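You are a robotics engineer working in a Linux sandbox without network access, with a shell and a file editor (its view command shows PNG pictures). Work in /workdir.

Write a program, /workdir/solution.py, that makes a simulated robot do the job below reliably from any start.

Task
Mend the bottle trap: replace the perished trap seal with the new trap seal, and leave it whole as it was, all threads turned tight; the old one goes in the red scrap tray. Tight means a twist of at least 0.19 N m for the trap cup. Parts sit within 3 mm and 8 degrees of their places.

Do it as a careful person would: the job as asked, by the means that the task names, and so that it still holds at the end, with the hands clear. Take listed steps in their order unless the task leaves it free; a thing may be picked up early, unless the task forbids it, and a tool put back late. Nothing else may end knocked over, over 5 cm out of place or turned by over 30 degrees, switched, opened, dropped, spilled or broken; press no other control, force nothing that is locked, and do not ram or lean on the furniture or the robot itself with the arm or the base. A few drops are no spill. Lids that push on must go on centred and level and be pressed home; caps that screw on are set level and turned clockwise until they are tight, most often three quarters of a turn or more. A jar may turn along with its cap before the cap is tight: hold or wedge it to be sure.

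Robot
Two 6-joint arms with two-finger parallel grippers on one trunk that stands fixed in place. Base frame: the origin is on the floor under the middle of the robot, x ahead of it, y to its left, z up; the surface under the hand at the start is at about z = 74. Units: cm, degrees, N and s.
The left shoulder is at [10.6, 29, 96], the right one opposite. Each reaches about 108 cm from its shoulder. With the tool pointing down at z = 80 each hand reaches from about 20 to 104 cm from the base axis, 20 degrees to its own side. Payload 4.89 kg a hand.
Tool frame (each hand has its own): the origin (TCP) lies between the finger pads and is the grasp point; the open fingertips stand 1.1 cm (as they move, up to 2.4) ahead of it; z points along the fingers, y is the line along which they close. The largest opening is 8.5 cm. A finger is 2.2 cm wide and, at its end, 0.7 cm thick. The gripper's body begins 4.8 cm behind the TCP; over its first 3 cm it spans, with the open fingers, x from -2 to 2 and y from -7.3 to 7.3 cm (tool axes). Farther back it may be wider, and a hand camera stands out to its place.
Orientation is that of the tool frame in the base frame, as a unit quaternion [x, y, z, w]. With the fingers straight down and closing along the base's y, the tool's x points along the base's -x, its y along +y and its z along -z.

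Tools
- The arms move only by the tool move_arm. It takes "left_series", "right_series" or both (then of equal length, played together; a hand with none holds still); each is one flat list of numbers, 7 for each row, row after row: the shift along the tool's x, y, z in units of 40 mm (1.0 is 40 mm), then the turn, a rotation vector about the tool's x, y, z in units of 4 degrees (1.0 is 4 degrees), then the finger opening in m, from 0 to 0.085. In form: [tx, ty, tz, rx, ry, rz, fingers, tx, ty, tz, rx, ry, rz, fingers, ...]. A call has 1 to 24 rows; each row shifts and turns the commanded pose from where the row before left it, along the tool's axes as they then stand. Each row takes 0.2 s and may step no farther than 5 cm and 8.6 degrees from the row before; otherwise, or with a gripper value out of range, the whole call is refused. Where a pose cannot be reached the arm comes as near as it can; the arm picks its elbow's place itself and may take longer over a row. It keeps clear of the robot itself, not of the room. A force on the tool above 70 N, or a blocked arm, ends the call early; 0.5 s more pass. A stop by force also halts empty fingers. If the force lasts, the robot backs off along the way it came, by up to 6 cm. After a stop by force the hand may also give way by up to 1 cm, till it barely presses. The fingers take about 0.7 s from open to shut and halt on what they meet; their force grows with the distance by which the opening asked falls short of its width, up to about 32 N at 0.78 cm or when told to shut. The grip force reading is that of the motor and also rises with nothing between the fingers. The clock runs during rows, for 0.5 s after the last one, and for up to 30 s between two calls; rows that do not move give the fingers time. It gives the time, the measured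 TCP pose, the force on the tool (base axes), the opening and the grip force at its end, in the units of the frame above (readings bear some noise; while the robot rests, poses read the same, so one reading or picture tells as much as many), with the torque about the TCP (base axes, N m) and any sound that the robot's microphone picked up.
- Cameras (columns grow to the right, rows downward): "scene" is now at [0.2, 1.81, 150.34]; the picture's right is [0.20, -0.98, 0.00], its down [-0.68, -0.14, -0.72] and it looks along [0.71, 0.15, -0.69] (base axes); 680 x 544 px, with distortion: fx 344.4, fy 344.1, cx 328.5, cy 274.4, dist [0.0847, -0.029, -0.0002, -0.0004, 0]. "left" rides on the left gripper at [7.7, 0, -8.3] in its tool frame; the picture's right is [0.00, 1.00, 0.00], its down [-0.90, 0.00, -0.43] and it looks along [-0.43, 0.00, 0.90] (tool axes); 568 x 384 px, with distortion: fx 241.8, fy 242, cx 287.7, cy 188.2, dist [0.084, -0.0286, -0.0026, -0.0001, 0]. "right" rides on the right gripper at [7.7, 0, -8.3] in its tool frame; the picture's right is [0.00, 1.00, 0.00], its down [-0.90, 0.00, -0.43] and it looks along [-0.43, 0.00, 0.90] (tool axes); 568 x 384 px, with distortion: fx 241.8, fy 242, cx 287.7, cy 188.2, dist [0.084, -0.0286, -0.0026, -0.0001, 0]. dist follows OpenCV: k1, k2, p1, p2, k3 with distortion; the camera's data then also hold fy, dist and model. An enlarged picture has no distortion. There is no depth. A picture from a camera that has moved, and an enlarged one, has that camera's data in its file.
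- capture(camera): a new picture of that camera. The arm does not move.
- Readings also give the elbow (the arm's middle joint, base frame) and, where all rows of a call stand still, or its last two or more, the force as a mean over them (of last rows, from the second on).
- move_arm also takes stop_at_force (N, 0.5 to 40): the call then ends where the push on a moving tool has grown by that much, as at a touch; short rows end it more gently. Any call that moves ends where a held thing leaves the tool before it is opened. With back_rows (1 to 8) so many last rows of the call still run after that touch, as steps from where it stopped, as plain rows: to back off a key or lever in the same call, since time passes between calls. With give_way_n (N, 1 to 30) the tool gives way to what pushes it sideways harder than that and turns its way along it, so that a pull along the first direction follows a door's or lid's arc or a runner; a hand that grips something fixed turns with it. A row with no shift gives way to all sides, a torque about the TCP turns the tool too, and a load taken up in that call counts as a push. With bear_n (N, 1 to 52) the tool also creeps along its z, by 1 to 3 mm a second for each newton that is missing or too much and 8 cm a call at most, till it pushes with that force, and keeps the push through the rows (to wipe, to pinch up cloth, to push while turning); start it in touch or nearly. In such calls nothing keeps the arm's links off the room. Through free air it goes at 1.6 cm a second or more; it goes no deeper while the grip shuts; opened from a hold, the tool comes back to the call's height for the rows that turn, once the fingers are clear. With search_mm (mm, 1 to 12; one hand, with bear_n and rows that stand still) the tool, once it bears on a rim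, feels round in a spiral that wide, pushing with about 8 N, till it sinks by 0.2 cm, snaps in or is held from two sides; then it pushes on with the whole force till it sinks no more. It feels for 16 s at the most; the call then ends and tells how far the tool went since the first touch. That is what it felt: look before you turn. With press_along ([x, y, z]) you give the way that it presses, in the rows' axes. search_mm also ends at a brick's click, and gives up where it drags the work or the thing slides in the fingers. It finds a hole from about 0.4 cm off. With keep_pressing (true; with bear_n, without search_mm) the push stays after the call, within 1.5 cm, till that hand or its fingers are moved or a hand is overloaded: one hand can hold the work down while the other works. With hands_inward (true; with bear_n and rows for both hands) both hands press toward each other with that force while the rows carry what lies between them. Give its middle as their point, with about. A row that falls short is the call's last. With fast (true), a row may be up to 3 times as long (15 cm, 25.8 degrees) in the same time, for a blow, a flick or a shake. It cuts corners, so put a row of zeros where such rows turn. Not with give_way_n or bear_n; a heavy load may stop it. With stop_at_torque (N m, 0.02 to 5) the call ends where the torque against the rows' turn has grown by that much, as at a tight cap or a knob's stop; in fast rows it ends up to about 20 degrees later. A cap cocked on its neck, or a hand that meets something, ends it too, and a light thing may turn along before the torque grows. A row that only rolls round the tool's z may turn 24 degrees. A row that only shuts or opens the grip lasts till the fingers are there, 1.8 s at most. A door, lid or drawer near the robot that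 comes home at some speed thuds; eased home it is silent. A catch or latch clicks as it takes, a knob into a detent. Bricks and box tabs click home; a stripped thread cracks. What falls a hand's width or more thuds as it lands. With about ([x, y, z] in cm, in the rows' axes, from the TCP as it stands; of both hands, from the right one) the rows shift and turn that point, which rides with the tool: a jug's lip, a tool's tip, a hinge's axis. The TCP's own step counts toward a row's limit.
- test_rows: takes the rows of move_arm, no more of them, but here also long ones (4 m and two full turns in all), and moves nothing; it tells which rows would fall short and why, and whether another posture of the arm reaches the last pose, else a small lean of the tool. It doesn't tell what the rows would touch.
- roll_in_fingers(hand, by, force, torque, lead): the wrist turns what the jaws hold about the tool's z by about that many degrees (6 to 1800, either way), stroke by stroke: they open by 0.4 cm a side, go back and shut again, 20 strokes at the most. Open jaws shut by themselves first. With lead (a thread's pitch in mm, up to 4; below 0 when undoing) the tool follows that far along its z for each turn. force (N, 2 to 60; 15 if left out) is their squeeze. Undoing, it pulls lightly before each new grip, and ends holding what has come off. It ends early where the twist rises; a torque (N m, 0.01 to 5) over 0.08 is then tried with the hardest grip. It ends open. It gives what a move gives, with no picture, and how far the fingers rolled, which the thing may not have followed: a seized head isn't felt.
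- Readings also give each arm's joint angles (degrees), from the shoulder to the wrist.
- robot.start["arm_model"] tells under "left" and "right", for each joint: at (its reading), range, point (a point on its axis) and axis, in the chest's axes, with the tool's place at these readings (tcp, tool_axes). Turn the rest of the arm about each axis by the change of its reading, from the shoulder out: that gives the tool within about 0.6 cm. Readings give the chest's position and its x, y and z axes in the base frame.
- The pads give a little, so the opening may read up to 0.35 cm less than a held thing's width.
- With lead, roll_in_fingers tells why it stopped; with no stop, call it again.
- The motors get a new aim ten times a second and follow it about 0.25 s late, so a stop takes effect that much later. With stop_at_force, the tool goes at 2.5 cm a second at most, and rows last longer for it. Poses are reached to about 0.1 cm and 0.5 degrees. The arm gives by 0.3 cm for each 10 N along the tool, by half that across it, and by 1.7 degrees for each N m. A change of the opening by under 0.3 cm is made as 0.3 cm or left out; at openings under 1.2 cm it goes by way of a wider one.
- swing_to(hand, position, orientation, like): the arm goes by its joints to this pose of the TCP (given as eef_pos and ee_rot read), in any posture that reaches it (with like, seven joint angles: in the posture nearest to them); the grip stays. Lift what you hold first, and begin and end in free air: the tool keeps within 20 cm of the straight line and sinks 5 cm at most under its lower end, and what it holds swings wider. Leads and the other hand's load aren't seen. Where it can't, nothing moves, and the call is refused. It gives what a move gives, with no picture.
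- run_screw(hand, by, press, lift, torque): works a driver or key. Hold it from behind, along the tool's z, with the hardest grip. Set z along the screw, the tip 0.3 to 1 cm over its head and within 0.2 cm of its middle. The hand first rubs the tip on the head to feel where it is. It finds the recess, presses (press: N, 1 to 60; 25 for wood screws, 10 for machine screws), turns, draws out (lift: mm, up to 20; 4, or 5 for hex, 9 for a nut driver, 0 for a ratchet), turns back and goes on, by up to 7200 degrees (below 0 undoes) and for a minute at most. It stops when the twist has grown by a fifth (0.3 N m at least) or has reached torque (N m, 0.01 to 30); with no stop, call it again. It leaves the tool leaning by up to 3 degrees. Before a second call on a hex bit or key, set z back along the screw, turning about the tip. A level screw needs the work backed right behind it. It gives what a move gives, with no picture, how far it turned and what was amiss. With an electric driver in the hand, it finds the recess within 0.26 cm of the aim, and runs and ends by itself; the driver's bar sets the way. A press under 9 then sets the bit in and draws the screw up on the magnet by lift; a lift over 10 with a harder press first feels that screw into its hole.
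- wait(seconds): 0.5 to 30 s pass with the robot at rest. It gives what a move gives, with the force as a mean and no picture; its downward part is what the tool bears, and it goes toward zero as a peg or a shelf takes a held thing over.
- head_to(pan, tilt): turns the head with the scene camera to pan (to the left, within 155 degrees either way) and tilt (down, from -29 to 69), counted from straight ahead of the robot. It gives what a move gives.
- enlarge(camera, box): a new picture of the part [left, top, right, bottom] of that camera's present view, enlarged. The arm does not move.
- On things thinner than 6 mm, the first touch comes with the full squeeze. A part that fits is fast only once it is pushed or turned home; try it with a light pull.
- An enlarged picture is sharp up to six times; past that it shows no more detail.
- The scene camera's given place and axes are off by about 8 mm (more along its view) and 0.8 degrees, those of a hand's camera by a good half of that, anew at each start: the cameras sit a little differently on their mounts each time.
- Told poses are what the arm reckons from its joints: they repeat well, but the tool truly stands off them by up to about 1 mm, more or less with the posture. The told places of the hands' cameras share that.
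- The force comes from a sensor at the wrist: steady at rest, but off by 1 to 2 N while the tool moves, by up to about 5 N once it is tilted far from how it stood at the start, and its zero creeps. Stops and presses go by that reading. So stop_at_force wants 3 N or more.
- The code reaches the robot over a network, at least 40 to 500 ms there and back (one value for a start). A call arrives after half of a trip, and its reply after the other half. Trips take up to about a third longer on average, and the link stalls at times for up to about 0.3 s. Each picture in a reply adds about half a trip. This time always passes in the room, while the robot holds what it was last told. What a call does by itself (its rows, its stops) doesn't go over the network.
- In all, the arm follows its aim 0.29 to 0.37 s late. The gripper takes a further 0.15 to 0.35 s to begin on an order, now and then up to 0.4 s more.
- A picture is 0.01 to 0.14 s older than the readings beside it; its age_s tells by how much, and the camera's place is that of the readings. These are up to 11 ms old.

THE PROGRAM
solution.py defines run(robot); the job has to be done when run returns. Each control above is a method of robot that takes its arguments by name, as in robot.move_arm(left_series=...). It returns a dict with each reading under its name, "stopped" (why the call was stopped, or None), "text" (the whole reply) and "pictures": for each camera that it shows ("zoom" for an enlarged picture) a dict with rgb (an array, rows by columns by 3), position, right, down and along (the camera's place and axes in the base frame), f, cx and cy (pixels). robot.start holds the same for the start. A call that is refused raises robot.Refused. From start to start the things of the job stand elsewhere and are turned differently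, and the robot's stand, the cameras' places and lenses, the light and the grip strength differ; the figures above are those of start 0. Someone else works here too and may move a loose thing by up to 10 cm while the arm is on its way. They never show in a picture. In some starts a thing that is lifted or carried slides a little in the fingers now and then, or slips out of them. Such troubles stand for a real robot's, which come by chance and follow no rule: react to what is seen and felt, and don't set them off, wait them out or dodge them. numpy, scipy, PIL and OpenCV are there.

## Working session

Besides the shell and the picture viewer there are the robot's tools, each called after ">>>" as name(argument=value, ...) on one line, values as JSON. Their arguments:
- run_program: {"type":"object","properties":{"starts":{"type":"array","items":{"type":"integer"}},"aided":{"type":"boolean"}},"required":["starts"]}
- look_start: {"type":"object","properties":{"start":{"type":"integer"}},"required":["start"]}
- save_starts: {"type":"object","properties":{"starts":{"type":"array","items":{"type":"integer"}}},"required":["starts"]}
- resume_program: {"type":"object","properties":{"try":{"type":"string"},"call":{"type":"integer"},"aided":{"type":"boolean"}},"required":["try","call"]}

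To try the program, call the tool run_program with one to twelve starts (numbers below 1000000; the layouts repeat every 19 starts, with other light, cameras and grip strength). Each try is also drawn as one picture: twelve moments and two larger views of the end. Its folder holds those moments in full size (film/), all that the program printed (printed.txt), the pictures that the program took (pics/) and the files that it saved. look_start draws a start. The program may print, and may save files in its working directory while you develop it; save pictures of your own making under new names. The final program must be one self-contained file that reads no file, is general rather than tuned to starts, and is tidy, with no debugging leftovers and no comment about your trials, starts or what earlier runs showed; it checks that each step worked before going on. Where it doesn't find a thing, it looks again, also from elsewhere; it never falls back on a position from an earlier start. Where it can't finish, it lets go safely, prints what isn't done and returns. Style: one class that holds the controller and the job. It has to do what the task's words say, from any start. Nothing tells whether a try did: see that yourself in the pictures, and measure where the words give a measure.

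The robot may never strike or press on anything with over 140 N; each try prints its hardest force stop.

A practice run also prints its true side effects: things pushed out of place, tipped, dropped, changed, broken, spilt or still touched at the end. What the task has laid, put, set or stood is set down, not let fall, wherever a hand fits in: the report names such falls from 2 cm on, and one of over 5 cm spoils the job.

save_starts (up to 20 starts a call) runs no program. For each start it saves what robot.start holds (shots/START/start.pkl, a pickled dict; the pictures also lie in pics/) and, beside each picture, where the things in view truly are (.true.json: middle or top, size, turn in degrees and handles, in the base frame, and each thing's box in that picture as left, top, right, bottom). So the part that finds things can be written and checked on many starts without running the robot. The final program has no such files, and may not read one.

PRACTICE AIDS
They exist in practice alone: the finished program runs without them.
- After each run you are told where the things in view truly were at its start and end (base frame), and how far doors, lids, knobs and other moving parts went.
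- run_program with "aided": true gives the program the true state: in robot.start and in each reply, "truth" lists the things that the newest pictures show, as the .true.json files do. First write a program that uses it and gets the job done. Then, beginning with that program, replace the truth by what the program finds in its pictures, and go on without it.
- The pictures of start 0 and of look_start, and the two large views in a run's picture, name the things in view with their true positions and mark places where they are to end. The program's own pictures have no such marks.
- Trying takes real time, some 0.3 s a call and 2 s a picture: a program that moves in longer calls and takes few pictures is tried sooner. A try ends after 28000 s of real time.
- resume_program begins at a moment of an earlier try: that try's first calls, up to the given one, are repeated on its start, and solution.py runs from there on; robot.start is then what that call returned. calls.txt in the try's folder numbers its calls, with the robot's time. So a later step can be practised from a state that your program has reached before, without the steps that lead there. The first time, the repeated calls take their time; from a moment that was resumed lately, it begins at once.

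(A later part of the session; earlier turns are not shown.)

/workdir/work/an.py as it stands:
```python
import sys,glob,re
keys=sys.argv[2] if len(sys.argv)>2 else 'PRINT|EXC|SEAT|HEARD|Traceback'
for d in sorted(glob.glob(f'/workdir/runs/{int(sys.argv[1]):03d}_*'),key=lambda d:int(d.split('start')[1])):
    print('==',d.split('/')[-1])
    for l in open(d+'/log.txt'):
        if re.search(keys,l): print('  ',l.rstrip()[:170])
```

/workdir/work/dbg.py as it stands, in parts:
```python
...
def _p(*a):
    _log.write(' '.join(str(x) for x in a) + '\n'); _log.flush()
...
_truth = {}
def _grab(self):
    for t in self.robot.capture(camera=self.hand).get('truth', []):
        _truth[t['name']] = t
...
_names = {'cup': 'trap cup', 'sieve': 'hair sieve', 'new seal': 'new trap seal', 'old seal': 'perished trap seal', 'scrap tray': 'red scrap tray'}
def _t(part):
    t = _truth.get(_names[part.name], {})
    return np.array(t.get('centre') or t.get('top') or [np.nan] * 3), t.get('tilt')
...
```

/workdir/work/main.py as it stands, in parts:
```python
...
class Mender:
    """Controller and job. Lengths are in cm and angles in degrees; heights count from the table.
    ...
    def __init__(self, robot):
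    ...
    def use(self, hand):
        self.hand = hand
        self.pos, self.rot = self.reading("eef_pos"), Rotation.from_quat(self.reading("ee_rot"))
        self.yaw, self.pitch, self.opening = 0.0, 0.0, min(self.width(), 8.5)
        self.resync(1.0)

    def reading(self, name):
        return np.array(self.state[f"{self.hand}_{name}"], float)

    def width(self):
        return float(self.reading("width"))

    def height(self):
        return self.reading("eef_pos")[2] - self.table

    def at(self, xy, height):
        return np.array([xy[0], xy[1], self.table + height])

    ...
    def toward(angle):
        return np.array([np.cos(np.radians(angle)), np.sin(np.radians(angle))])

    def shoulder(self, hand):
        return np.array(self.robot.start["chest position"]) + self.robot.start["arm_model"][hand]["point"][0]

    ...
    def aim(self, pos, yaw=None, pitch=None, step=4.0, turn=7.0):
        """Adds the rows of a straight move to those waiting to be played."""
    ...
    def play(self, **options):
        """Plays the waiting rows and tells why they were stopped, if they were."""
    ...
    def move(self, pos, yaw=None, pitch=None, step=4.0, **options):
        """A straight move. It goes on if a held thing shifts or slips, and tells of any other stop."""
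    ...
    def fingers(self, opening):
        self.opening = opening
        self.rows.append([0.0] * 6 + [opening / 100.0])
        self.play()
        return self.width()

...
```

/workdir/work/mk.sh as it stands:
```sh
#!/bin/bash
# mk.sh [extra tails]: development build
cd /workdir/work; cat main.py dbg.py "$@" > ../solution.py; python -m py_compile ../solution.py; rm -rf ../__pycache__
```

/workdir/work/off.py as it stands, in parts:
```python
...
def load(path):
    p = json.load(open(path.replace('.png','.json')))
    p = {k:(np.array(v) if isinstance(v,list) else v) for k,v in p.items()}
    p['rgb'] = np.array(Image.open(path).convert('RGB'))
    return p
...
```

```bash
cd /workdir && python work/an.py 62 "^RES|Error:" | cut -c4-170
```

```text
062_start102
RES V 1 True h10.97 w4.68 ff27 -1.83(1) up -1.82(1) F-1 down h11.15 -1.81(1) F0 pulled h14.32 -2.18(0) end -0.93(0)
RES V 0 False h11.12 w4.64 ff26 -1.98(0) pulled h14.72 -5.58(0) end -7.40(0)
RES V 2 True h11.06 w4.68 ff26 -1.92(0) up -1.88(0) F-0 down h11.22 -1.88(0) F-0 pulled h14.32 -2.18(0) end -0.98(0)
RES V 1 True h10.99 w4.68 ff27 -1.85(1) up -1.82(1) F-0 down h11.11 -1.77(1) F0 pulled h14.39 -2.25(0) end -0.89(0)
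RES V 0 False h11.07 w4.56 ff26 -1.93(0) pulled h14.40 -2.66(15) end -5.05(36)
RES    unhook True -0.51(33)
RES V 2 True h11.07 w4.56 ff16 -1.83(0) up -1.92(0) F-1 down h11.24 -1.90(0) F0 pulled h14.35 -2.21(0) end -1.18(1)
062_start105
RES V 1 True h11.01 w4.68 ff23 -1.80(1) up -1.76(1) F-0 down h11.18 -1.77(1) F-0 pulled h14.38 -2.17(0) end -1.57(1)
RES V 0 False h11.02 w4.68 ff23 -1.81(0) pulled h14.67 -2.66(3) end -6.84(0)
RES V 2 True h11.10 w4.68 ff14 -1.79(0) up -1.81(0) F-1 down h11.17 -1.76(0) F-0 pulled h14.41 -2.20(0) end -0.89(0)
RES V 1 True h11.08 w4.56 ff23 -1.87(0) up -1.79(1) F-1 down h11.14 -1.83(1) F-1 pulled h14.45 -2.24(0) end -0.78(0)
RES V 0 True h11.06 w4.68 ff22 -1.85(0) pulled h14.47 -2.26(0) end -0.80(0)
RES V 2 True h11.01 w4.68 ff13 -1.80(0) up -1.76(1) F-1 down h11.23 -1.82(1) F-1 pulled h14.37 -2.16(0) end -0.78(0)
062_start106
RES V 1 True h11.11 w4.68 ff44 -1.91(0) up -1.84(0) F-0 down h11.21 -1.91(0) F0 pulled h14.36 -2.16(0) end -0.78(0)
RES V 0 True h11.10 w4.68 ff44 -1.90(0) pulled h14.40 -2.20(0) end -0.76(0)
RES V 2 False h11.09 w4.68 ff34 -1.89(1) up -1.80(1) F-1 down h11.21 -1.81(1) F0 pulled h14.77 -5.57(0) end -7.32(0)
RES V 1 True h10.94 w4.68 ff44 -1.74(1) up -1.68(1) F-0 down h11.12 -1.72(1) F0 pulled h14.27 -2.07(1) end -0.78(0)
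RES V 0 True h11.04 w4.68 ff44 -1.84(0) pulled h14.41 -2.21(0) end -1.09(2)
RES V 2 True h11.11 w4.56 ff26 -1.91(0) up -1.80(0) F-0 down h11.19 -1.89(0) F0 pulled h14.36 -2.16(0) end -0.72(0)
062_start114
RES V 1 True h10.94 w4.65 ff27 -1.82(0) up -1.79(0) F0 down h11.17 -1.75(0) F1 pulled h14.28 -2.16(0) end -0.87(1)
RES V 0 True h11.00 w4.67 ff27 -1.78(0) pulled h14.44 -2.32(0) end -0.83(0)
RES V 2 True h11.09 w4.65 ff21 -1.97(1) up -1.88(1) F-0 down h11.18 -1.96(1) F0 pulled h14.34 -2.22(0) end -0.85(0)
RES V 1 True h11.01 w4.67 ff26 -1.89(0) up -1.83(1) F-1 down h11.15 -1.93(1) F0 pulled h14.37 -2.25(0) end -0.84(1)
RES V 0 True h11.03 w4.60 ff27 -1.91(0) pulled h14.39 -2.27(0) end -0.89(0)
RES    unhook True -1.09(33)
RES V 2 True h11.05 w4.55 ff16 -1.93(0) up -1.88(0) F-1 down h11.18 -1.86(0) F-1 pulled h14.40 -2.28(0) end -0.90(0)
062_start117
RES V 1 False h11.03 w4.64 ff25 -1.85(0) up -1.80(0) F-0 down h11.14 -1.76(0) F0 pulled h14.25 -2.17(0) end -7.28(0)
RES V 0 True h11.09 w4.64 ff25 -1.91(1) pulled h14.34 -2.16(0) end -0.83(0)
RES V 2 True h11.07 w4.64 ff15 -1.89(0) up -1.82(0) F-1 down h11.17 -1.89(0) F0 pulled h14.37 -2.19(0) end -2.12(4)
RES V 1 True h11.09 w4.64 ff25 -1.91(0) up -1.93(1) F-3 down h11.15 -1.97(1) F0 pulled h14.36 -2.18(0) end -0.98(1)
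RES V 0 True h11.06 w4.56 ff24 -1.88(1) pulled h14.45 -2.27(0) end -1.08(1)
RES V 2 True h11.08 w4.67 ff14 -1.90(1) up -1.78(1) F-2 down h11.16 -1.88(1) F-1 pulled h14.43 -2.25(0) end -0.81(0)
062_start148
RES V 1 False h11.09 w4.69 ff30 -1.91(0) up -1.85(0) F0 down h11.18 -1.90(0) F0 pulled h14.65 -5.47(0) end -7.33(0)
RES V 0 False h11.04 w4.69 ff30 -1.86(1) pulled h14.42 -2.24(0) end -7.80(110)
RES V 2 True h11.08 w4.69 ff18 -1.90(0) up -1.82(0) F-1 down h11.16 -1.88(0) F0 pulled h14.41 -2.23(0) end -1.07(1)
RES V 1 True h11.08 w4.60 ff30 -1.90(1) up -1.90(4) F-1 down h11.20 -1.92(4) F1 pulled h14.39 -2.21(0) end -0.87(0)
RES V 0 True h10.99 w4.55 ff29 -1.81(0) pulled h14.42 -2.24(0) end -1.07(1)
RES V 2 True h11.07 w4.69 ff18 -1.79(179) up -1.88(179) F-0 down h11.21 -1.83(179) F-0 pulled h14.32 -2.14(180) end -0.81(180)
```

```bash
cd /workdir && grep -v "^ *spot" runs/062_start102/log.txt | sed -n 1,22p | cut -c1-150; awk '$2>165 && $2<182' runs/062_start102/calls.txt | cut -c1-100
```

```text
  28.3 sight cup [59.  1.] -> True [58.46  0.13] None bias [-0.35 -0.2 ]
   ERR cup [-0.04  0.13] z 84.7 tilt 0
  39.0 probe -> 14.09 
  57.7 guesses scrap tray views -> ([ 62.16 -27.43]) 
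  57.7 guesses new seal views -> ([48.64 -1.82]) 
  57.7 find_trap -> None right axis [58.45  0.06] table 74.06 clutter 1857 pipe [ 8.13 -8.13] tray [ 62.16 -27.43] seal [48.64 -1.82]
 123.7 unscrew -> None h 13.58 w 5.34 ff 26.8 yaw 137
 123.7 free_place cup (0.00) -> ([ 50.45 -13.8 ] 137.75) 
 130.4 lower [ 50.45 -13.8   78.26] 137.75 0.00 -> True h 4.42 w 5.26 ff 25.2 yaw 138
 142.1 probe -> 13.49 
 150.5 lift_sieve -> None h 12.47 w 3.82 ff 26.8 yaw 138
 150.5 free_place sieve (0.00) -> ([43.13 12.91] 134.36) 
 157.3 lower [43.13 12.91 76.96] 134.36 0.00 -> True h 2.88 w 3.82 ff 26.6 yaw 134
 169.7 probe -> 11.78 
   STOP 189.8 stopped in row 4 (right hand): the held thing left the tool; the commanded pose is now the measured  3.47 at [-0.03 -0.01 13.58]
RES V 1 True h10.97 w4.68 ff27 -1.83(1) up -1.82(1) F-1 down h11.15 -1.81(1) F0 pulled h14.32 -2.18(0) end -0.93(0)
 192.0 free_place old seal (0.00) -> ([55.67 15.81] 39.28) 
 198.8 lower [55.67 15.81 76.94] 39.28 0.00 -> True h 2.32 w 3.47 ff 2.7 yaw 39
 212.7 sight old seal [55.67 15.81] -> True [55.92 15.75] None bias [-0.07 -0.16]
   ERR old seal [ 0.12 -0.05] z 74.4 tilt 0
 212.7 plan [55.92 15.75] 2.88 3.00 1.83 None -> ([57.59 16.5  76.94] -65.88 0.00) 
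 223.0 grip old seal [57.59 16.5  76.94] -65.88 0.00 -> True h 2.83 w 1.01 ff 27.0 yaw -66
86 168.5 s move_arm
87 169.7 s move_arm
88 174.4 s move_arm
89 176.0 s move_arm
90 180.4 s move_arm
91 181.7 s move_arm
92 181.8 s capture
```

```bash
cd /workdir/work && cat > h2.py <<'EOF'

def _tr(m, seal):
    _truth.pop(_names[seal.name], None); _grab(m); p, t = _t(seal)
    return p - [*m.axis, m.table], t
def _z(m, seal):
    p, t = _tr(m, seal); return 'h %.2f w %.2f ff %.1f ring %s rel %.2f tilt %s' % (m.height(), m.width(), m.reading('finger_force'), p, p[2] - m.height(), t)
def run(robot):
    m = Mender.__new__(Mender)
    Mender.__init__(m, robot)
    robot.start.update({k: v for k, v in _START.items() if k not in robot.start})
    m.axis, m.table = np.array([58.45, 0.06]), 74.06
    m.use('right'); seal = m.old_seal
    for close in (4.5, 4.2, 3.5):
        _p('RES close', close)
        m.fingers(6.0)
        m.move(m.at(m.axis, 11.05), step=1.0, stop_at_force=8)
        m.fingers(close); _p('RES', _z(m, seal))
        for h in (12.6, 13.0, 13.3, 13.5, 13.7, 13.9, 14.1, 14.3, 14.6):
            s = m.move(m.at(m.axis, h)); _p('RES', _z(m, seal))
        for h in (14.1, 13.8, 13.4, 13.0):
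            s = m.move(m.at(m.axis, h), step=0.2, stop_at_force=15); _p('RES down', _z(m, seal), m.reading('force'))
        m.fingers(6.0); _p('RES open', _z(m, seal))
        if _tr(m, seal)[0][2] > 10: break
import pickle as _pk
_START = _pk.load(open('/workdir/shots/7/start.pkl', 'rb')) if False else {}
EOF
python - <<'EOF'
import pickle
s=pickle.load(open('/workdir/shots/7/start.pkl','rb'))
d={'chest position':list(map(float,s['chest position'])),'arm_model':{h:{'point':[list(map(float,s['arm_model'][h]['point'][0]))]} for h in ('left','right')}}
t=open('/workdir/work/h2.py').read()
t=t[:t.index('import pickle as _pk')]+'_START = '+repr(d)+'\n'
open('/workdir/work/h2.py','w').write(t)
EOF
./mk.sh h2.py
```

```text
(no output)
```

>>> resume_program(try="062_start102", call=89, aided=true)

```text
start 102: the program ran to its end; ended at 252 s after 104 calls; force stops 0; side effects: none; picture: runs/063_start102/film.png
truly, at the start (base frame, cm): new trap seal middle [48.5, -1.4, 74.4], turned 109.0 degrees; trap cup middle [58.5, 0.0, 84.7], turned -90.0 degrees; red scrap tray top [61.5, -27.0, 74.4], turned -90.0 degrees; scrap tray middle [61.5, -27.0, 75.2], turned -90.0 degrees; leaflet middle [81.4, -13.5, 87.3], turned -96.0 degrees
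truly, at the end (base frame, cm): new trap seal middle [48.5, -1.4, 74.4], turned 109.0 degrees; hair sieve middle [43.2, 12.9, 75.9], turned -94.0 degrees; trap cup middle [50.4, -13.8, 77.3], turned -76.0 degrees; perished trap seal middle [58.6, 0.1, 83.2], turned -91.0 degrees; red scrap tray top [61.5, -27.0, 74.4], turned -90.0 degrees; leaflet middle [81.4, -13.5, 87.3], turned -96.0 degrees; scrap tray middle [61.5, -27.0, 75.2], turned -90.0 degrees
```

```bash
cd /workdir && grep "RES\|STOP\|Error" runs/063_start102/log.txt | cut -c1-150
```

```text
RES close 4.5
RES h 11.11 w 4.68 ff 7.3 ring [ 0.05 -0.06  9.14] rel -1.97 tilt 0
RES h 12.62 w 4.68 ff 7.7 ring [ 0.15 -0.06 10.74] rel -1.88 tilt 0
RES h 13.00 w 4.68 ff 7.4 ring [ 0.05 -0.06 11.04] rel -1.96 tilt 0
RES h 13.33 w 4.68 ff 7.5 ring [ 0.05 -0.06 11.44] rel -1.89 tilt 0
RES h 13.51 w 4.68 ff 7.1 ring [ 0.05 -0.06 11.64] rel -1.87 tilt 0
   STOP 189.1 stopped in row 1 (right hand): the held thing left the tool; the commanded pose is now the measured  4.49 at [ 0.01  0.   13.72]
RES h 13.71 w 4.49 ff 0.1 ring [ 0.05 -0.06  9.14] rel -4.57 tilt 0
RES h 13.92 w 4.49 ff 0.0 ring [ 0.05 -0.06  9.14] rel -4.78 tilt 0
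RES h 14.09 w 4.49 ff 0.0 ring [ 0.05 -0.06  9.14] rel -4.95 tilt 0
RES h 14.31 w 4.49 ff 0.0 ring [ 0.05 -0.06  9.14] rel -5.17 tilt 0
RES h 14.59 w 4.49 ff 0.1 ring [ 0.05 -0.06  9.14] rel -5.45 tilt 0
RES down h 14.09 w 4.49 ff 0.0 ring [ 0.05 -0.06  9.14] rel -4.95 tilt 0 [0.5 0.1 0.6]
RES down h 13.80 w 4.49 ff 0.0 ring [ 0.05 -0.06  9.14] rel -4.66 tilt 0 [0.8 0.3 0. ]
RES down h 13.38 w 4.49 ff 0.0 ring [ 0.05 -0.06  9.14] rel -4.24 tilt 0 [0.7 0.  0.4]
RES down h 13.00 w 4.49 ff 0.0 ring [ 0.05 -0.06  9.14] rel -3.86 tilt 0 [ 0.5  0.  -0.1]
RES open h 13.00 w 6.01 ff 0.1 ring [ 0.05 -0.06  9.14] rel -3.86 tilt 0
RES close 4.2
RES h 11.00 w 4.68 ff 16.3 ring [ 0.05 -0.06  9.24] rel -1.76 tilt 1
RES h 12.61 w 4.68 ff 16.3 ring [ 0.05  0.04 10.84] rel -1.77 tilt 1
RES h 12.98 w 4.68 ff 15.9 ring [ 0.05 -0.06 11.24] rel -1.74 tilt 1
RES h 13.30 w 4.68 ff 16.1 ring [ 0.05 -0.06 11.54] rel -1.76 tilt 1
RES h 13.49 w 4.68 ff 16.4 ring [ 0.05 -0.06 11.74] rel -1.75 tilt 1
   STOP 212.4 stopped in row 1 (right hand): the held thing left the tool; the commanded pose is now the measured  4.37 at [ 0.05  0.04 13.61]
RES h 13.64 w 4.37 ff 3.5 ring [ 0.05 -0.06 11.84] rel -1.80 tilt 0
RES h 13.94 w 4.25 ff 1.6 ring [ 0.05 -0.06 11.94] rel -2.00 tilt 0
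   STOP 215.2 stopped in row 1 (right hand): the held thing left the tool; the commanded pose is now the measured  4.25 at [ 0.   -0.01 13.93]
RES h 14.12 w 4.25 ff 0.6 ring [ 0.05 -0.06 11.94] rel -2.18 tilt 0
RES h 14.36 w 4.21 ff 0.9 ring [ 0.05 -0.06 11.94] rel -2.42 tilt 0
RES h 14.55 w 4.25 ff 1.0 ring [ 0.05  0.04 12.14] rel -2.41 tilt 0
RES down h 14.17 w 4.29 ff 1.2 ring [ 0.05 -0.06 11.84] rel -2.33 tilt 2 [ 0.3 -0.1  1. ]
RES down h 13.89 w 4.25 ff 1.0 ring [-0.05  0.04 11.34] rel -2.55 tilt 4 [ 1.3 -2.1  1.7]
RES down h 13.52 w 4.25 ff 2.6 ring [-0.05  0.04 11.04] rel -2.48 tilt 6 [ 3.5 -1.9  2.6]
RES down h 13.09 w 4.29 ff 3.1 ring [-0.05  0.04 10.64] rel -2.45 tilt 9 [ 3.2 -3.8  2.9]
RES open h 13.09 w 6.01 ff 0.2 ring [ 0.05 -0.06  9.14] rel -3.95 tilt 0
RES close 3.5
RES h 11.00 w 4.68 ff 26.6 ring [-0.05  0.04  9.14] rel -1.86 tilt 1
RES h 12.55 w 4.68 ff 26.3 ring [ 0.05  0.04 10.74] rel -1.81 tilt 1
RES h 12.98 w 4.68 ff 27.2 ring [ 0.05  0.04 11.14] rel -1.84 tilt 1
RES h 13.30 w 4.68 ff 27.0 ring [ 0.05  0.04 11.44] rel -1.86 tilt 1
RES h 13.56 w 4.68 ff 26.4 ring [ 0.05 -0.06 11.74] rel -1.82 tilt 1
RES h 13.63 w 4.33 ff 19.4 ring [ 0.05 -0.06 11.74] rel -1.89 tilt 1
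RES h 13.64 w 4.29 ff 25.9 ring [ 0.05 -0.06 11.74] rel -1.90 tilt 1
RES h 13.65 w 4.29 ff 25.8 ring [ 0.05 -0.06 11.74] rel -1.91 tilt 1
RES h 13.68 w 4.29 ff 25.2 ring [ 0.05 -0.06 11.84] rel -1.84 tilt 1
RES h 13.71 w 4.29 ff 25.4 ring [ 0.05 -0.06 11.84] rel -1.87 tilt 1
RES down h 14.40 w 3.39 ff 3.4 ring [-0.05 -0.06 12.14] rel -2.26 tilt 0 [1.4 0.5 3.6]
   STOP 244.6 stopped in row 2 (right hand): the held thing left the tool; the commanded pose is now the measured  3.71 at [ 0.04  0.01 13.88]
RES down h 13.86 w 3.51 ff 2.7 ring [-0.05 -0.06 12.14] rel -1.72 tilt 0 [0.8 0.2 2.6]
RES down h 13.50 w 3.51 ff 2.8 ring [-0.05 -0.06 12.14] rel -1.36 tilt 0 [ 0.  -0.3  4.1]
   STOP 249.2 stopped in row 3 (right hand): the held thing left the tool; the commanded pose is now the measured  3.51 at [ 0.01  0.   13.09]
RES down h 13.09 w 3.51 ff 2.6 ring [-0.05 -0.06 12.14] rel -0.95 tilt 0 [ 0.1 -0.4  2.7]
RES open h 13.00 w 6.01 ff 0.0 ring [0.15 0.04 9.14] rel -3.86 tilt 0
```

```bash
cd /workdir/work && python - <<'EOF'
t=open('h2.py').read()
a=t.index("    for close in (4.5"); b=t.index("_START = ")
t=t[:a]+'''    for close, side, drop in ((4.5, 0.5, 0.3), (4.5, 0.7, 0.4), (4.3, 0.7, 0.4), (4.5, 0.5, 0.5)):
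        _p('RES close', close, side, drop)
        m.fingers(6.0)
        m.move(m.at(m.axis, 11.05), step=1.0, stop_at_force=8)
        m.fingers(close); _p('RES', _z(m, seal))
        h = 13.0
        m.move(m.at(m.axis, h)); _p('RES', _z(m, seal))
        for x in (1, 0, -1, 0):
            h -= drop
            m.move(m.at(m.axis + x * side * m.toward(m.yaw), h), step=0.3, stop_at_force=35); _p('RES zig', _z(m, seal), m.reading('force'))
        m.fingers(6.0); _p('RES open', _z(m, seal))
        if _tr(m, seal)[0][2] > 10: break
'''+t[b:]
open('h2.py','w').write(t)
EOF
./mk.sh h2.py
```

```text
(no output)
```

>>> resume_program(try="062_start102", call=89, aided=true)

```text
start 102: the program ran to its end; ended at 229 s after 68 calls; force stops 0; side effects: none; picture: runs/064_start102/film.png
truly, at the start (base frame, cm): new trap seal middle [48.5, -1.4, 74.4], turned 109.0 degrees; trap cup middle [58.5, 0.0, 84.7], turned -90.0 degrees; red scrap tray top [61.5, -27.0, 74.4], turned -90.0 degrees; scrap tray middle [61.5, -27.0, 75.2], turned -90.0 degrees; leaflet middle [81.4, -13.5, 87.3], turned -96.0 degrees
truly, at the end (base frame, cm): new trap seal middle [48.5, -1.4, 74.4], turned 109.0 degrees; hair sieve middle [43.2, 12.9, 75.9], turned -94.0 degrees; trap cup middle [50.4, -13.8, 77.3], turned -76.0 degrees; perished trap seal middle [58.6, 0.1, 83.2], turned -85.0 degrees; red scrap tray top [61.5, -27.0, 74.4], turned -90.0 degrees; leaflet middle [81.4, -13.5, 87.3], turned -96.0 degrees; scrap tray middle [61.5, -27.0, 75.2], turned -90.0 degrees
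```

```bash
cd /workdir && grep "RES\|STOP\|Error" runs/064_start102/log.txt | cut -c1-150
```

```text
RES close 4.5 0.5 0.3
RES h 11.11 w 4.68 ff 7.3 ring [ 0.05 -0.06  9.14] rel -1.97 tilt 0
RES h 13.00 w 4.68 ff 7.7 ring [ 0.15 -0.06 11.04] rel -1.96 tilt 0
RES zig h 12.82 w 4.68 ff 8.5 ring [ 0.15  0.04 10.94] rel -1.88 tilt 3 [-6.1 -4.9  3.1]
RES zig h 12.43 w 4.68 ff 8.0 ring [-0.05 -0.06 10.54] rel -1.89 tilt 4 [ 2.9  1.5 -0.3]
RES zig h 12.23 w 4.68 ff 7.9 ring [-0.05 -0.06 10.44] rel -1.79 tilt 1 [8.7 3.7 2. ]
RES zig h 11.79 w 4.68 ff 7.8 ring [ 0.05  0.04 10.04] rel -1.75 tilt 4 [ 0.5 -0.3 -0.1]
RES open h 11.81 w 6.04 ff 0.1 ring [0.15 0.04 9.14] rel -2.67 tilt 0
RES close 4.5 0.7 0.4
RES h 11.07 w 4.68 ff 6.7 ring [0.05 0.04 9.14] rel -1.93 tilt 0
RES h 12.89 w 4.68 ff 7.3 ring [ 0.05 -0.06 10.94] rel -1.95 tilt 14
RES zig h 12.61 w 4.68 ff 7.9 ring [ 0.15  0.04 10.54] rel -2.07 tilt 0 [-7.3 -3.8 -1.4]
RES zig h 12.36 w 4.68 ff 7.4 ring [-0.05 -0.06 10.34] rel -2.02 tilt 0 [3.5 2.4 1.1]
RES zig h 12.07 w 4.68 ff 8.1 ring [-0.05 -0.06 10.14] rel -1.93 tilt 5 [7.9 4.1 2.2]
RES zig h 11.43 w 4.68 ff 7.5 ring [0.15 0.04 9.54] rel -1.89 tilt 3 [-4.9 -3.7 -0.4]
RES open h 11.43 w 6.04 ff 0.0 ring [0.15 0.04 9.14] rel -2.29 tilt 0
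RES close 4.3 0.7 0.4
RES h 11.11 w 4.68 ff 13.6 ring [0.15 0.04 9.14] rel -1.97 tilt 0
RES h 13.03 w 4.68 ff 13.5 ring [ 0.05  0.04 11.04] rel -1.99 tilt 6
RES zig h 12.64 w 4.68 ff 14.1 ring [ 0.15  0.04 10.74] rel -1.90 tilt 3 [-11.9  -6.6   3.3]
RES zig h 12.23 w 4.68 ff 13.2 ring [-0.05 -0.06 10.34] rel -1.89 tilt 4 [3.  1.6 0.2]
RES zig h 12.03 w 4.68 ff 13.4 ring [-0.05 -0.06 10.24] rel -1.79 tilt 1 [12.3  6.9  2.9]
RES zig h 11.41 w 4.68 ff 13.1 ring [0.05 0.04 9.64] rel -1.77 tilt 5 [0.3 0.4 0.5]
RES open h 11.43 w 6.01 ff 0.0 ring [0.15 0.04 9.14] rel -2.29 tilt 0
RES close 4.5 0.5 0.5
RES h 11.07 w 4.68 ff 7.6 ring [0.15 0.04 9.14] rel -1.93 tilt 0
RES h 12.91 w 4.68 ff 7.7 ring [ 0.05 -0.06 10.94] rel -1.97 tilt 12
RES zig h 12.58 w 4.68 ff 6.7 ring [ 0.15  0.04 10.64] rel -1.94 tilt 0 [-6.6 -4.7  0.5]
RES zig h 12.09 w 4.68 ff 7.2 ring [-0.05 -0.06 10.14] rel -1.95 tilt 3 [2.4 2.1 0.1]
RES zig h 11.73 w 4.68 ff 7.4 ring [-0.05 -0.06  9.84] rel -1.89 tilt 6 [7.7 3.8 2.3]
RES zig h 11.00 w 4.64 ff 7.0 ring [0.15 0.04 9.14] rel -1.86 tilt 1 [-2.9 -2.   0.9]
RES open h 11.00 w 6.01 ff 0.1 ring [0.15 0.04 9.14] rel -1.86 tilt 0
```

```bash
cd /workdir/work && python - <<'EOF'
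t=open('h2.py').read()
a=t.index("    for close, side"); b=t.index("_START = ")
t=t[:a]+'''    for close, side, drop in ((4.5, 1.0, 0.25), (4.55, 0.9, 0.2), (4.5, 0.8, 0.15)):
        _p('RES close', close, side, drop)
        m.fingers(6.0)
        m.move(m.at(m.axis, 11.05), step=1.0, stop_at_force=8)
        m.fingers(close); _p('RES', _z(m, seal))
        h = 13.0
        m.move(m.at(m.axis, h)); _p('RES', _z(m, seal))
        for x in (1, -1, 1, -1, 1, -1, 0.4, 0):
            h -= drop
            m.aim(m.at(m.axis + x * side * m.toward(m.yaw), h), step=0.5); m.play(fast=False); _p('RES zig', _z(m, seal), m.reading('force'))
        m.fingers(6.0); _p('RES open', _z(m, seal))
        if _tr(m, seal)[0][2] > 10: break
'''+t[b:]
open('h2.py','w').write(t)
EOF
./mk.sh h2.py
```

```text
(no output)
```

>>> resume_program(try="062_start102", call=89, aided=true)

```text
start 102: the program ran to its end; ended at 237 s after 75 calls; force stops 0; side effects: none; picture: runs/065_start102/film.png
truly, at the start (base frame, cm): new trap seal middle [48.5, -1.4, 74.4], turned 109.0 degrees; trap cup middle [58.5, 0.0, 84.7], turned -90.0 degrees; red scrap tray top [61.5, -27.0, 74.4], turned -90.0 degrees; scrap tray middle [61.5, -27.0, 75.2], turned -90.0 degrees; leaflet middle [81.4, -13.5, 87.3], turned -96.0 degrees
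truly, at the end (base frame, cm): new trap seal middle [48.5, -1.4, 74.4], turned 109.0 degrees; hair sieve middle [43.2, 12.9, 75.9], turned -94.0 degrees; trap cup middle [50.4, -13.8, 77.3], turned -76.0 degrees; perished trap seal middle [58.5, 0.0, 83.2], turned -78.0 degrees; red scrap tray top [61.5, -27.0, 74.4], turned -90.0 degrees; leaflet middle [81.4, -13.5, 87.3], turned -96.0 degrees; scrap tray middle [61.5, -27.0, 75.2], turned -90.0 degrees
```

```bash
cd /workdir && grep "RES\|STOP\|Error" runs/065_start102/log.txt | cut -c1-150
```

```text
RES close 4.5 1.0 0.25
RES h 11.11 w 4.68 ff 7.3 ring [ 0.05 -0.06  9.14] rel -1.97 tilt 0
RES h 13.01 w 4.68 ff 7.7 ring [ 0.15 -0.06 11.14] rel -1.87 tilt 0
RES zig h 12.85 w 4.68 ff 8.2 ring [ 0.15  0.04 11.04] rel -1.81 tilt 1 [-7.  -4.2  2.9]
RES zig h 12.64 w 4.64 ff 7.7 ring [-0.05 -0.06 10.94] rel -1.70 tilt 0 [7.8 4.2 0.4]
RES zig h 12.27 w 4.68 ff 1.6 ring [ 0.05 -0.06  9.14] rel -3.13 tilt 0 [ 0.1 -0.5  0. ]
   STOP 191.1 stopped in row 1 (right hand): the held thing left the tool; the commanded pose is now the measured  4.49 at [ 0.91  0.46 12.25]
RES zig h 12.25 w 4.49 ff 0.1 ring [ 0.05 -0.06  9.14] rel -3.11 tilt 0 [-0.2 -0.2  0.2]
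RES zig h 11.77 w 4.49 ff 0.0 ring [ 0.05 -0.06  9.14] rel -2.63 tilt 0 [0.3 0.  0.5]
RES zig h 11.56 w 4.52 ff 1.1 ring [-0.05 -0.06  9.14] rel -2.42 tilt 0 [ 3.4 -0.2  1.1]
RES zig h 11.27 w 4.56 ff 1.1 ring [0.15 0.04 9.14] rel -2.13 tilt 0 [-1.5 -1.1  1.2]
RES zig h 11.12 w 4.52 ff 1.3 ring [-0.05 -0.06  9.14] rel -1.98 tilt 0 [2.3 0.3 1. ]
RES open h 11.02 w 6.04 ff 0.1 ring [-0.05 -0.06  9.14] rel -1.88 tilt 0
RES close 4.55 0.9 0.2
RES h 11.11 w 4.56 ff 0.2 ring [ 0.05 -0.06  9.14] rel -1.97 tilt 0
RES h 13.01 w 4.52 ff 0.1 ring [0.05 0.04 9.14] rel -3.87 tilt 0
RES zig h 12.81 w 4.52 ff 0.1 ring [0.05 0.04 9.14] rel -3.67 tilt 0 [0.4 0.1 0.2]
RES zig h 12.61 w 4.52 ff 0.1 ring [0.05 0.04 9.14] rel -3.47 tilt 0 [ 0.8  0.3 -0.1]
RES zig h 12.40 w 4.52 ff 0.1 ring [0.05 0.04 9.14] rel -3.26 tilt 0 [ 0.   0.6 -0.1]
RES zig h 12.26 w 4.52 ff 0.0 ring [0.05 0.04 9.14] rel -3.12 tilt 0 [ 0.7 -0.2  0.1]
RES zig h 12.00 w 4.52 ff 0.1 ring [0.05 0.04 9.14] rel -2.86 tilt 0 [ 0.3  0.  -0.4]
RES zig h 11.80 w 4.52 ff 0.1 ring [0.05 0.04 9.14] rel -2.66 tilt 0 [ 0.5 -0.1 -0.3]
RES zig h 11.62 w 4.52 ff 0.1 ring [0.05 0.04 9.14] rel -2.48 tilt 0 [-0.2  0.   0.4]
RES zig h 11.40 w 4.52 ff 0.2 ring [ 0.05 -0.06  9.14] rel -2.26 tilt 0 [ 0.6 -0.3  0.1]
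RES open h 11.41 w 6.04 ff 0.1 ring [ 0.05 -0.06  9.14] rel -2.27 tilt 0
RES close 4.5 0.8 0.15
RES h 11.06 w 4.52 ff 0.1 ring [ 0.05 -0.06  9.14] rel -1.92 tilt 0
RES h 12.97 w 4.52 ff 0.1 ring [ 0.05 -0.06  9.14] rel -3.83 tilt 0
RES zig h 12.88 w 4.52 ff 0.1 ring [ 0.05 -0.06  9.14] rel -3.74 tilt 0 [ 0.  -0.4 -0.2]
RES zig h 12.74 w 4.52 ff 0.0 ring [ 0.05 -0.06  9.14] rel -3.60 tilt 0 [ 1.3  0.4 -0.4]
RES zig h 12.49 w 4.52 ff 0.1 ring [ 0.05 -0.06  9.14] rel -3.35 tilt 0 [ 0.1 -0.2 -0.3]
RES zig h 12.42 w 4.52 ff 0.0 ring [ 0.05 -0.06  9.14] rel -3.28 tilt 0 [ 0.5  0.1 -0.4]
RES zig h 12.18 w 4.52 ff 0.1 ring [ 0.05 -0.06  9.14] rel -3.04 tilt 0 [ 0.3 -0.1  0.1]
RES zig h 12.06 w 4.52 ff 0.1 ring [ 0.05 -0.06  9.14] rel -2.92 tilt 0 [ 0.8 -0.3 -0.3]
RES zig h 11.86 w 4.52 ff 0.1 ring [ 0.05 -0.06  9.14] rel -2.72 tilt 0 [-0.2  0.   0.1]
RES zig h 11.78 w 4.52 ff 0.0 ring [ 0.05 -0.06  9.14] rel -2.64 tilt 0 [0.1 0.2 0.3]
RES open h 11.79 w 6.04 ff 0.1 ring [ 0.05 -0.06  9.14] rel -2.65 tilt 0
```

```bash
cd /workdir/work && python - <<'EOF'
t=open('h2.py').read()
a=t.index("    for close, side"); b=t.index("_START = ")
t=t[:a]+'''    for close, top in ((4.2, 13.9), (4.0, 13.9), (3.8, 13.9), (4.1, 14.05)):
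        _p('RES close', close, top)
        m.fingers(6.0)
        m.move(m.at(m.axis, 11.05), step=1.0, stop_at_force=8)
        m.fingers(close); _p('RES', _z(m, seal))
        m.move(m.at(m.axis, 13.3)); m.move(m.at(m.axis, top), step=0.2); _p('RES top', _z(m, seal), m.reading('force'))
        for h in (13.5, 13.1, 12.7, 12.3):
            m.move(m.at(m.axis, h), step=0.2, stop_at_force=25); _p('RES down', _z(m, seal), m.reading('force'))
        m.fingers(6.0); _p('RES open', _z(m, seal))
        if _tr(m, seal)[0][2] > 10: break
'''+t[b:]
open('h2.py','w').write(t)
EOF
./mk.sh h2.py
```

```text
(no output)
```

>>> resume_program(try="062_start102", call=89, aided=true)

```text
start 102: the program ran to its end; ended at 243 s after 73 calls; force stops 0; side effects: none; picture: runs/066_start102/film.png
truly, at the start (base frame, cm): new trap seal middle [48.5, -1.4, 74.4], turned 109.0 degrees; trap cup middle [58.5, 0.0, 84.7], turned -90.0 degrees; red scrap tray top [61.5, -27.0, 74.4], turned -90.0 degrees; scrap tray middle [61.5, -27.0, 75.2], turned -90.0 degrees; leaflet middle [81.4, -13.5, 87.3], turned -96.0 degrees
truly, at the end (base frame, cm): new trap seal middle [48.5, -1.4, 74.4], turned 109.0 degrees; hair sieve middle [43.2, 12.9, 75.9], turned -94.0 degrees; trap cup middle [50.4, -13.8, 77.3], turned -76.0 degrees; perished trap seal middle [58.5, 0.0, 83.2], turned -90.0 degrees; red scrap tray top [61.5, -27.0, 74.4], turned -90.0 degrees; leaflet middle [81.4, -13.5, 87.3], turned -96.0 degrees; scrap tray middle [61.5, -27.0, 75.2], turned -90.0 degrees
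```

```bash
cd /workdir && grep "RES\|STOP\|Error" runs/066_start102/log.txt | cut -c1-150
```

```text
RES close 4.2 13.9
RES h 11.11 w 4.68 ff 17.7 ring [ 0.05 -0.06  9.14] rel -1.97 tilt 1
RES top h 13.85 w 4.37 ff 3.4 ring [ 0.05 -0.06 11.84] rel -2.01 tilt 1 [ 0.6  0.1 -1.5]
RES down h 13.48 w 4.68 ff 16.6 ring [ 0.05 -0.06 11.54] rel -1.94 tilt 1 [ 0.3 -0.1  0.3]
RES down h 13.15 w 4.68 ff 16.3 ring [ 0.05 -0.06 11.24] rel -1.91 tilt 1 [-0.1 -0.2 -0.2]
RES down h 12.76 w 4.68 ff 15.9 ring [ 0.05 -0.06 10.84] rel -1.92 tilt 1 [0.6 0.1 0.1]
RES down h 12.36 w 4.68 ff 16.4 ring [ 0.05 -0.06 10.44] rel -1.92 tilt 1 [0.4 0.3 0.2]
RES open h 12.35 w 6.01 ff 0.1 ring [0.05 0.04 9.14] rel -3.21 tilt 0
RES close 4.0 13.9
RES h 11.07 w 4.68 ff 25.8 ring [ 0.05 -0.06  9.14] rel -1.93 tilt 0
RES top h 13.72 w 4.33 ff 11.5 ring [ 0.05 -0.06 11.74] rel -1.98 tilt 0 [ 1.5  0.2 -6.1]
RES down h 13.73 w 4.37 ff 11.1 ring [ 0.05 -0.06 11.74] rel -1.99 tilt 0 [-0.6 -1.2  2.4]
RES down h 13.09 w 4.64 ff 18.6 ring [ 0.05 -0.06 11.24] rel -1.85 tilt 0 [ 0.7 -0.3  0.2]
RES down h 12.76 w 4.68 ff 27.2 ring [ 0.05 -0.06 10.84] rel -1.92 tilt 0 [ 0.2 -0.2 -0.1]
RES down h 12.38 w 4.68 ff 26.9 ring [ 0.05 -0.06 10.54] rel -1.84 tilt 0 [0.7 0.4 0.2]
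RES open h 12.28 w 6.01 ff 0.1 ring [0.05 0.04 9.14] rel -3.14 tilt 0
RES close 3.8 13.9
RES h 11.06 w 4.68 ff 22.0 ring [ 0.15 -0.06  9.24] rel -1.82 tilt 2
RES top h 13.69 w 4.33 ff 16.9 ring [ 0.05 -0.06 11.84] rel -1.85 tilt 2 [-0.5 -2.6 -5.6]
RES down h 13.69 w 4.33 ff 16.5 ring [ 0.05 -0.06 11.84] rel -1.85 tilt 2 [-4.1 -3.8  2.3]
RES down h 13.52 w 4.45 ff 18.0 ring [ 0.15  0.04 11.54] rel -1.98 tilt 2 [-3.3 -2.1  5.5]
RES down h 12.71 w 4.68 ff 26.8 ring [ 0.15  0.04 10.94] rel -1.77 tilt 2 [0.6 0.1 0. ]
RES down h 12.32 w 4.68 ff 26.5 ring [ 0.15  0.04 10.54] rel -1.78 tilt 2 [ 0.8 -0.1  0.2]
RES open h 12.32 w 6.01 ff 0.1 ring [-0.05 -0.06  9.14] rel -3.18 tilt 0
RES close 4.1 14.05
RES h 11.06 w 4.68 ff 26.2 ring [-0.05 -0.06  9.14] rel -1.92 tilt 0
RES top h 13.94 w 4.25 ff 5.2 ring [ 0.05 -0.06 12.04] rel -1.90 tilt 1 [ 0.6 -3.  -0.3]
   STOP 234.4 stopped in row 1 (right hand): the held thing left the tool; the commanded pose is now the measured  4.25 at [ 0.   -0.02 14.13]
RES down h 13.46 w 4.64 ff 16.7 ring [ 0.05 -0.06 11.84] rel -1.62 tilt 4 [ 0.4  0.2 -0.3]
RES down h 13.10 w 4.72 ff 18.5 ring [ 0.05 -0.06 11.44] rel -1.66 tilt 4 [0.5 0.  0.6]
RES down h 12.67 w 4.72 ff 19.1 ring [ 0.05 -0.06 11.04] rel -1.63 tilt 4 [0.3 0.5 0. ]
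RES down h 12.29 w 4.72 ff 18.8 ring [ 0.05 -0.06 10.64] rel -1.65 tilt 4 [ 0.1 -0.2  0.8]
RES open h 12.29 w 6.01 ff 0.1 ring [ 0.05 -0.06  9.14] rel -3.15 tilt 0
```

```bash
cd /workdir; ls; ls work; cat work/mk.sh; wc -l work/main.py
```

```text
pics
runs
shots
solution.py
start0
work
a1.py
an.py
anom.py
b.sh
core.py
dbg.py
e1.py
e10.py
e2.py
e3.py
e4.py
e5.py
e6.py
e7.py
e8.py
e9.py
g1.py
g2.py
h1.py
h2.py
h3.py
h4.py
h5.py
h6.py
lib.py
main.py
main_v56.py
mk.sh
o.py
off.py
ov0.png
ov1.png
ov2.png
ov3.png
overview.py
p1.py
t.png
t1.py
t_edge.py
tile.py
v1.py
v2.py
v3.py
w1.py
w2.py
w3.py
w4.py
w5.py
w6.py
w7.py
x1.py
x10.py
x11.py
x2.py
x3.py
x4.py
x5.py
x6.py
x7.py
x8.py
x9.py
#!/bin/bash
# mk.sh [extra tails]: development build
cd /workdir/work; cat main.py dbg.py "$@" > ../solution.py; python -m py_compile ../solution.py; rm -rf ../__pycache__
928 work/main.py
```

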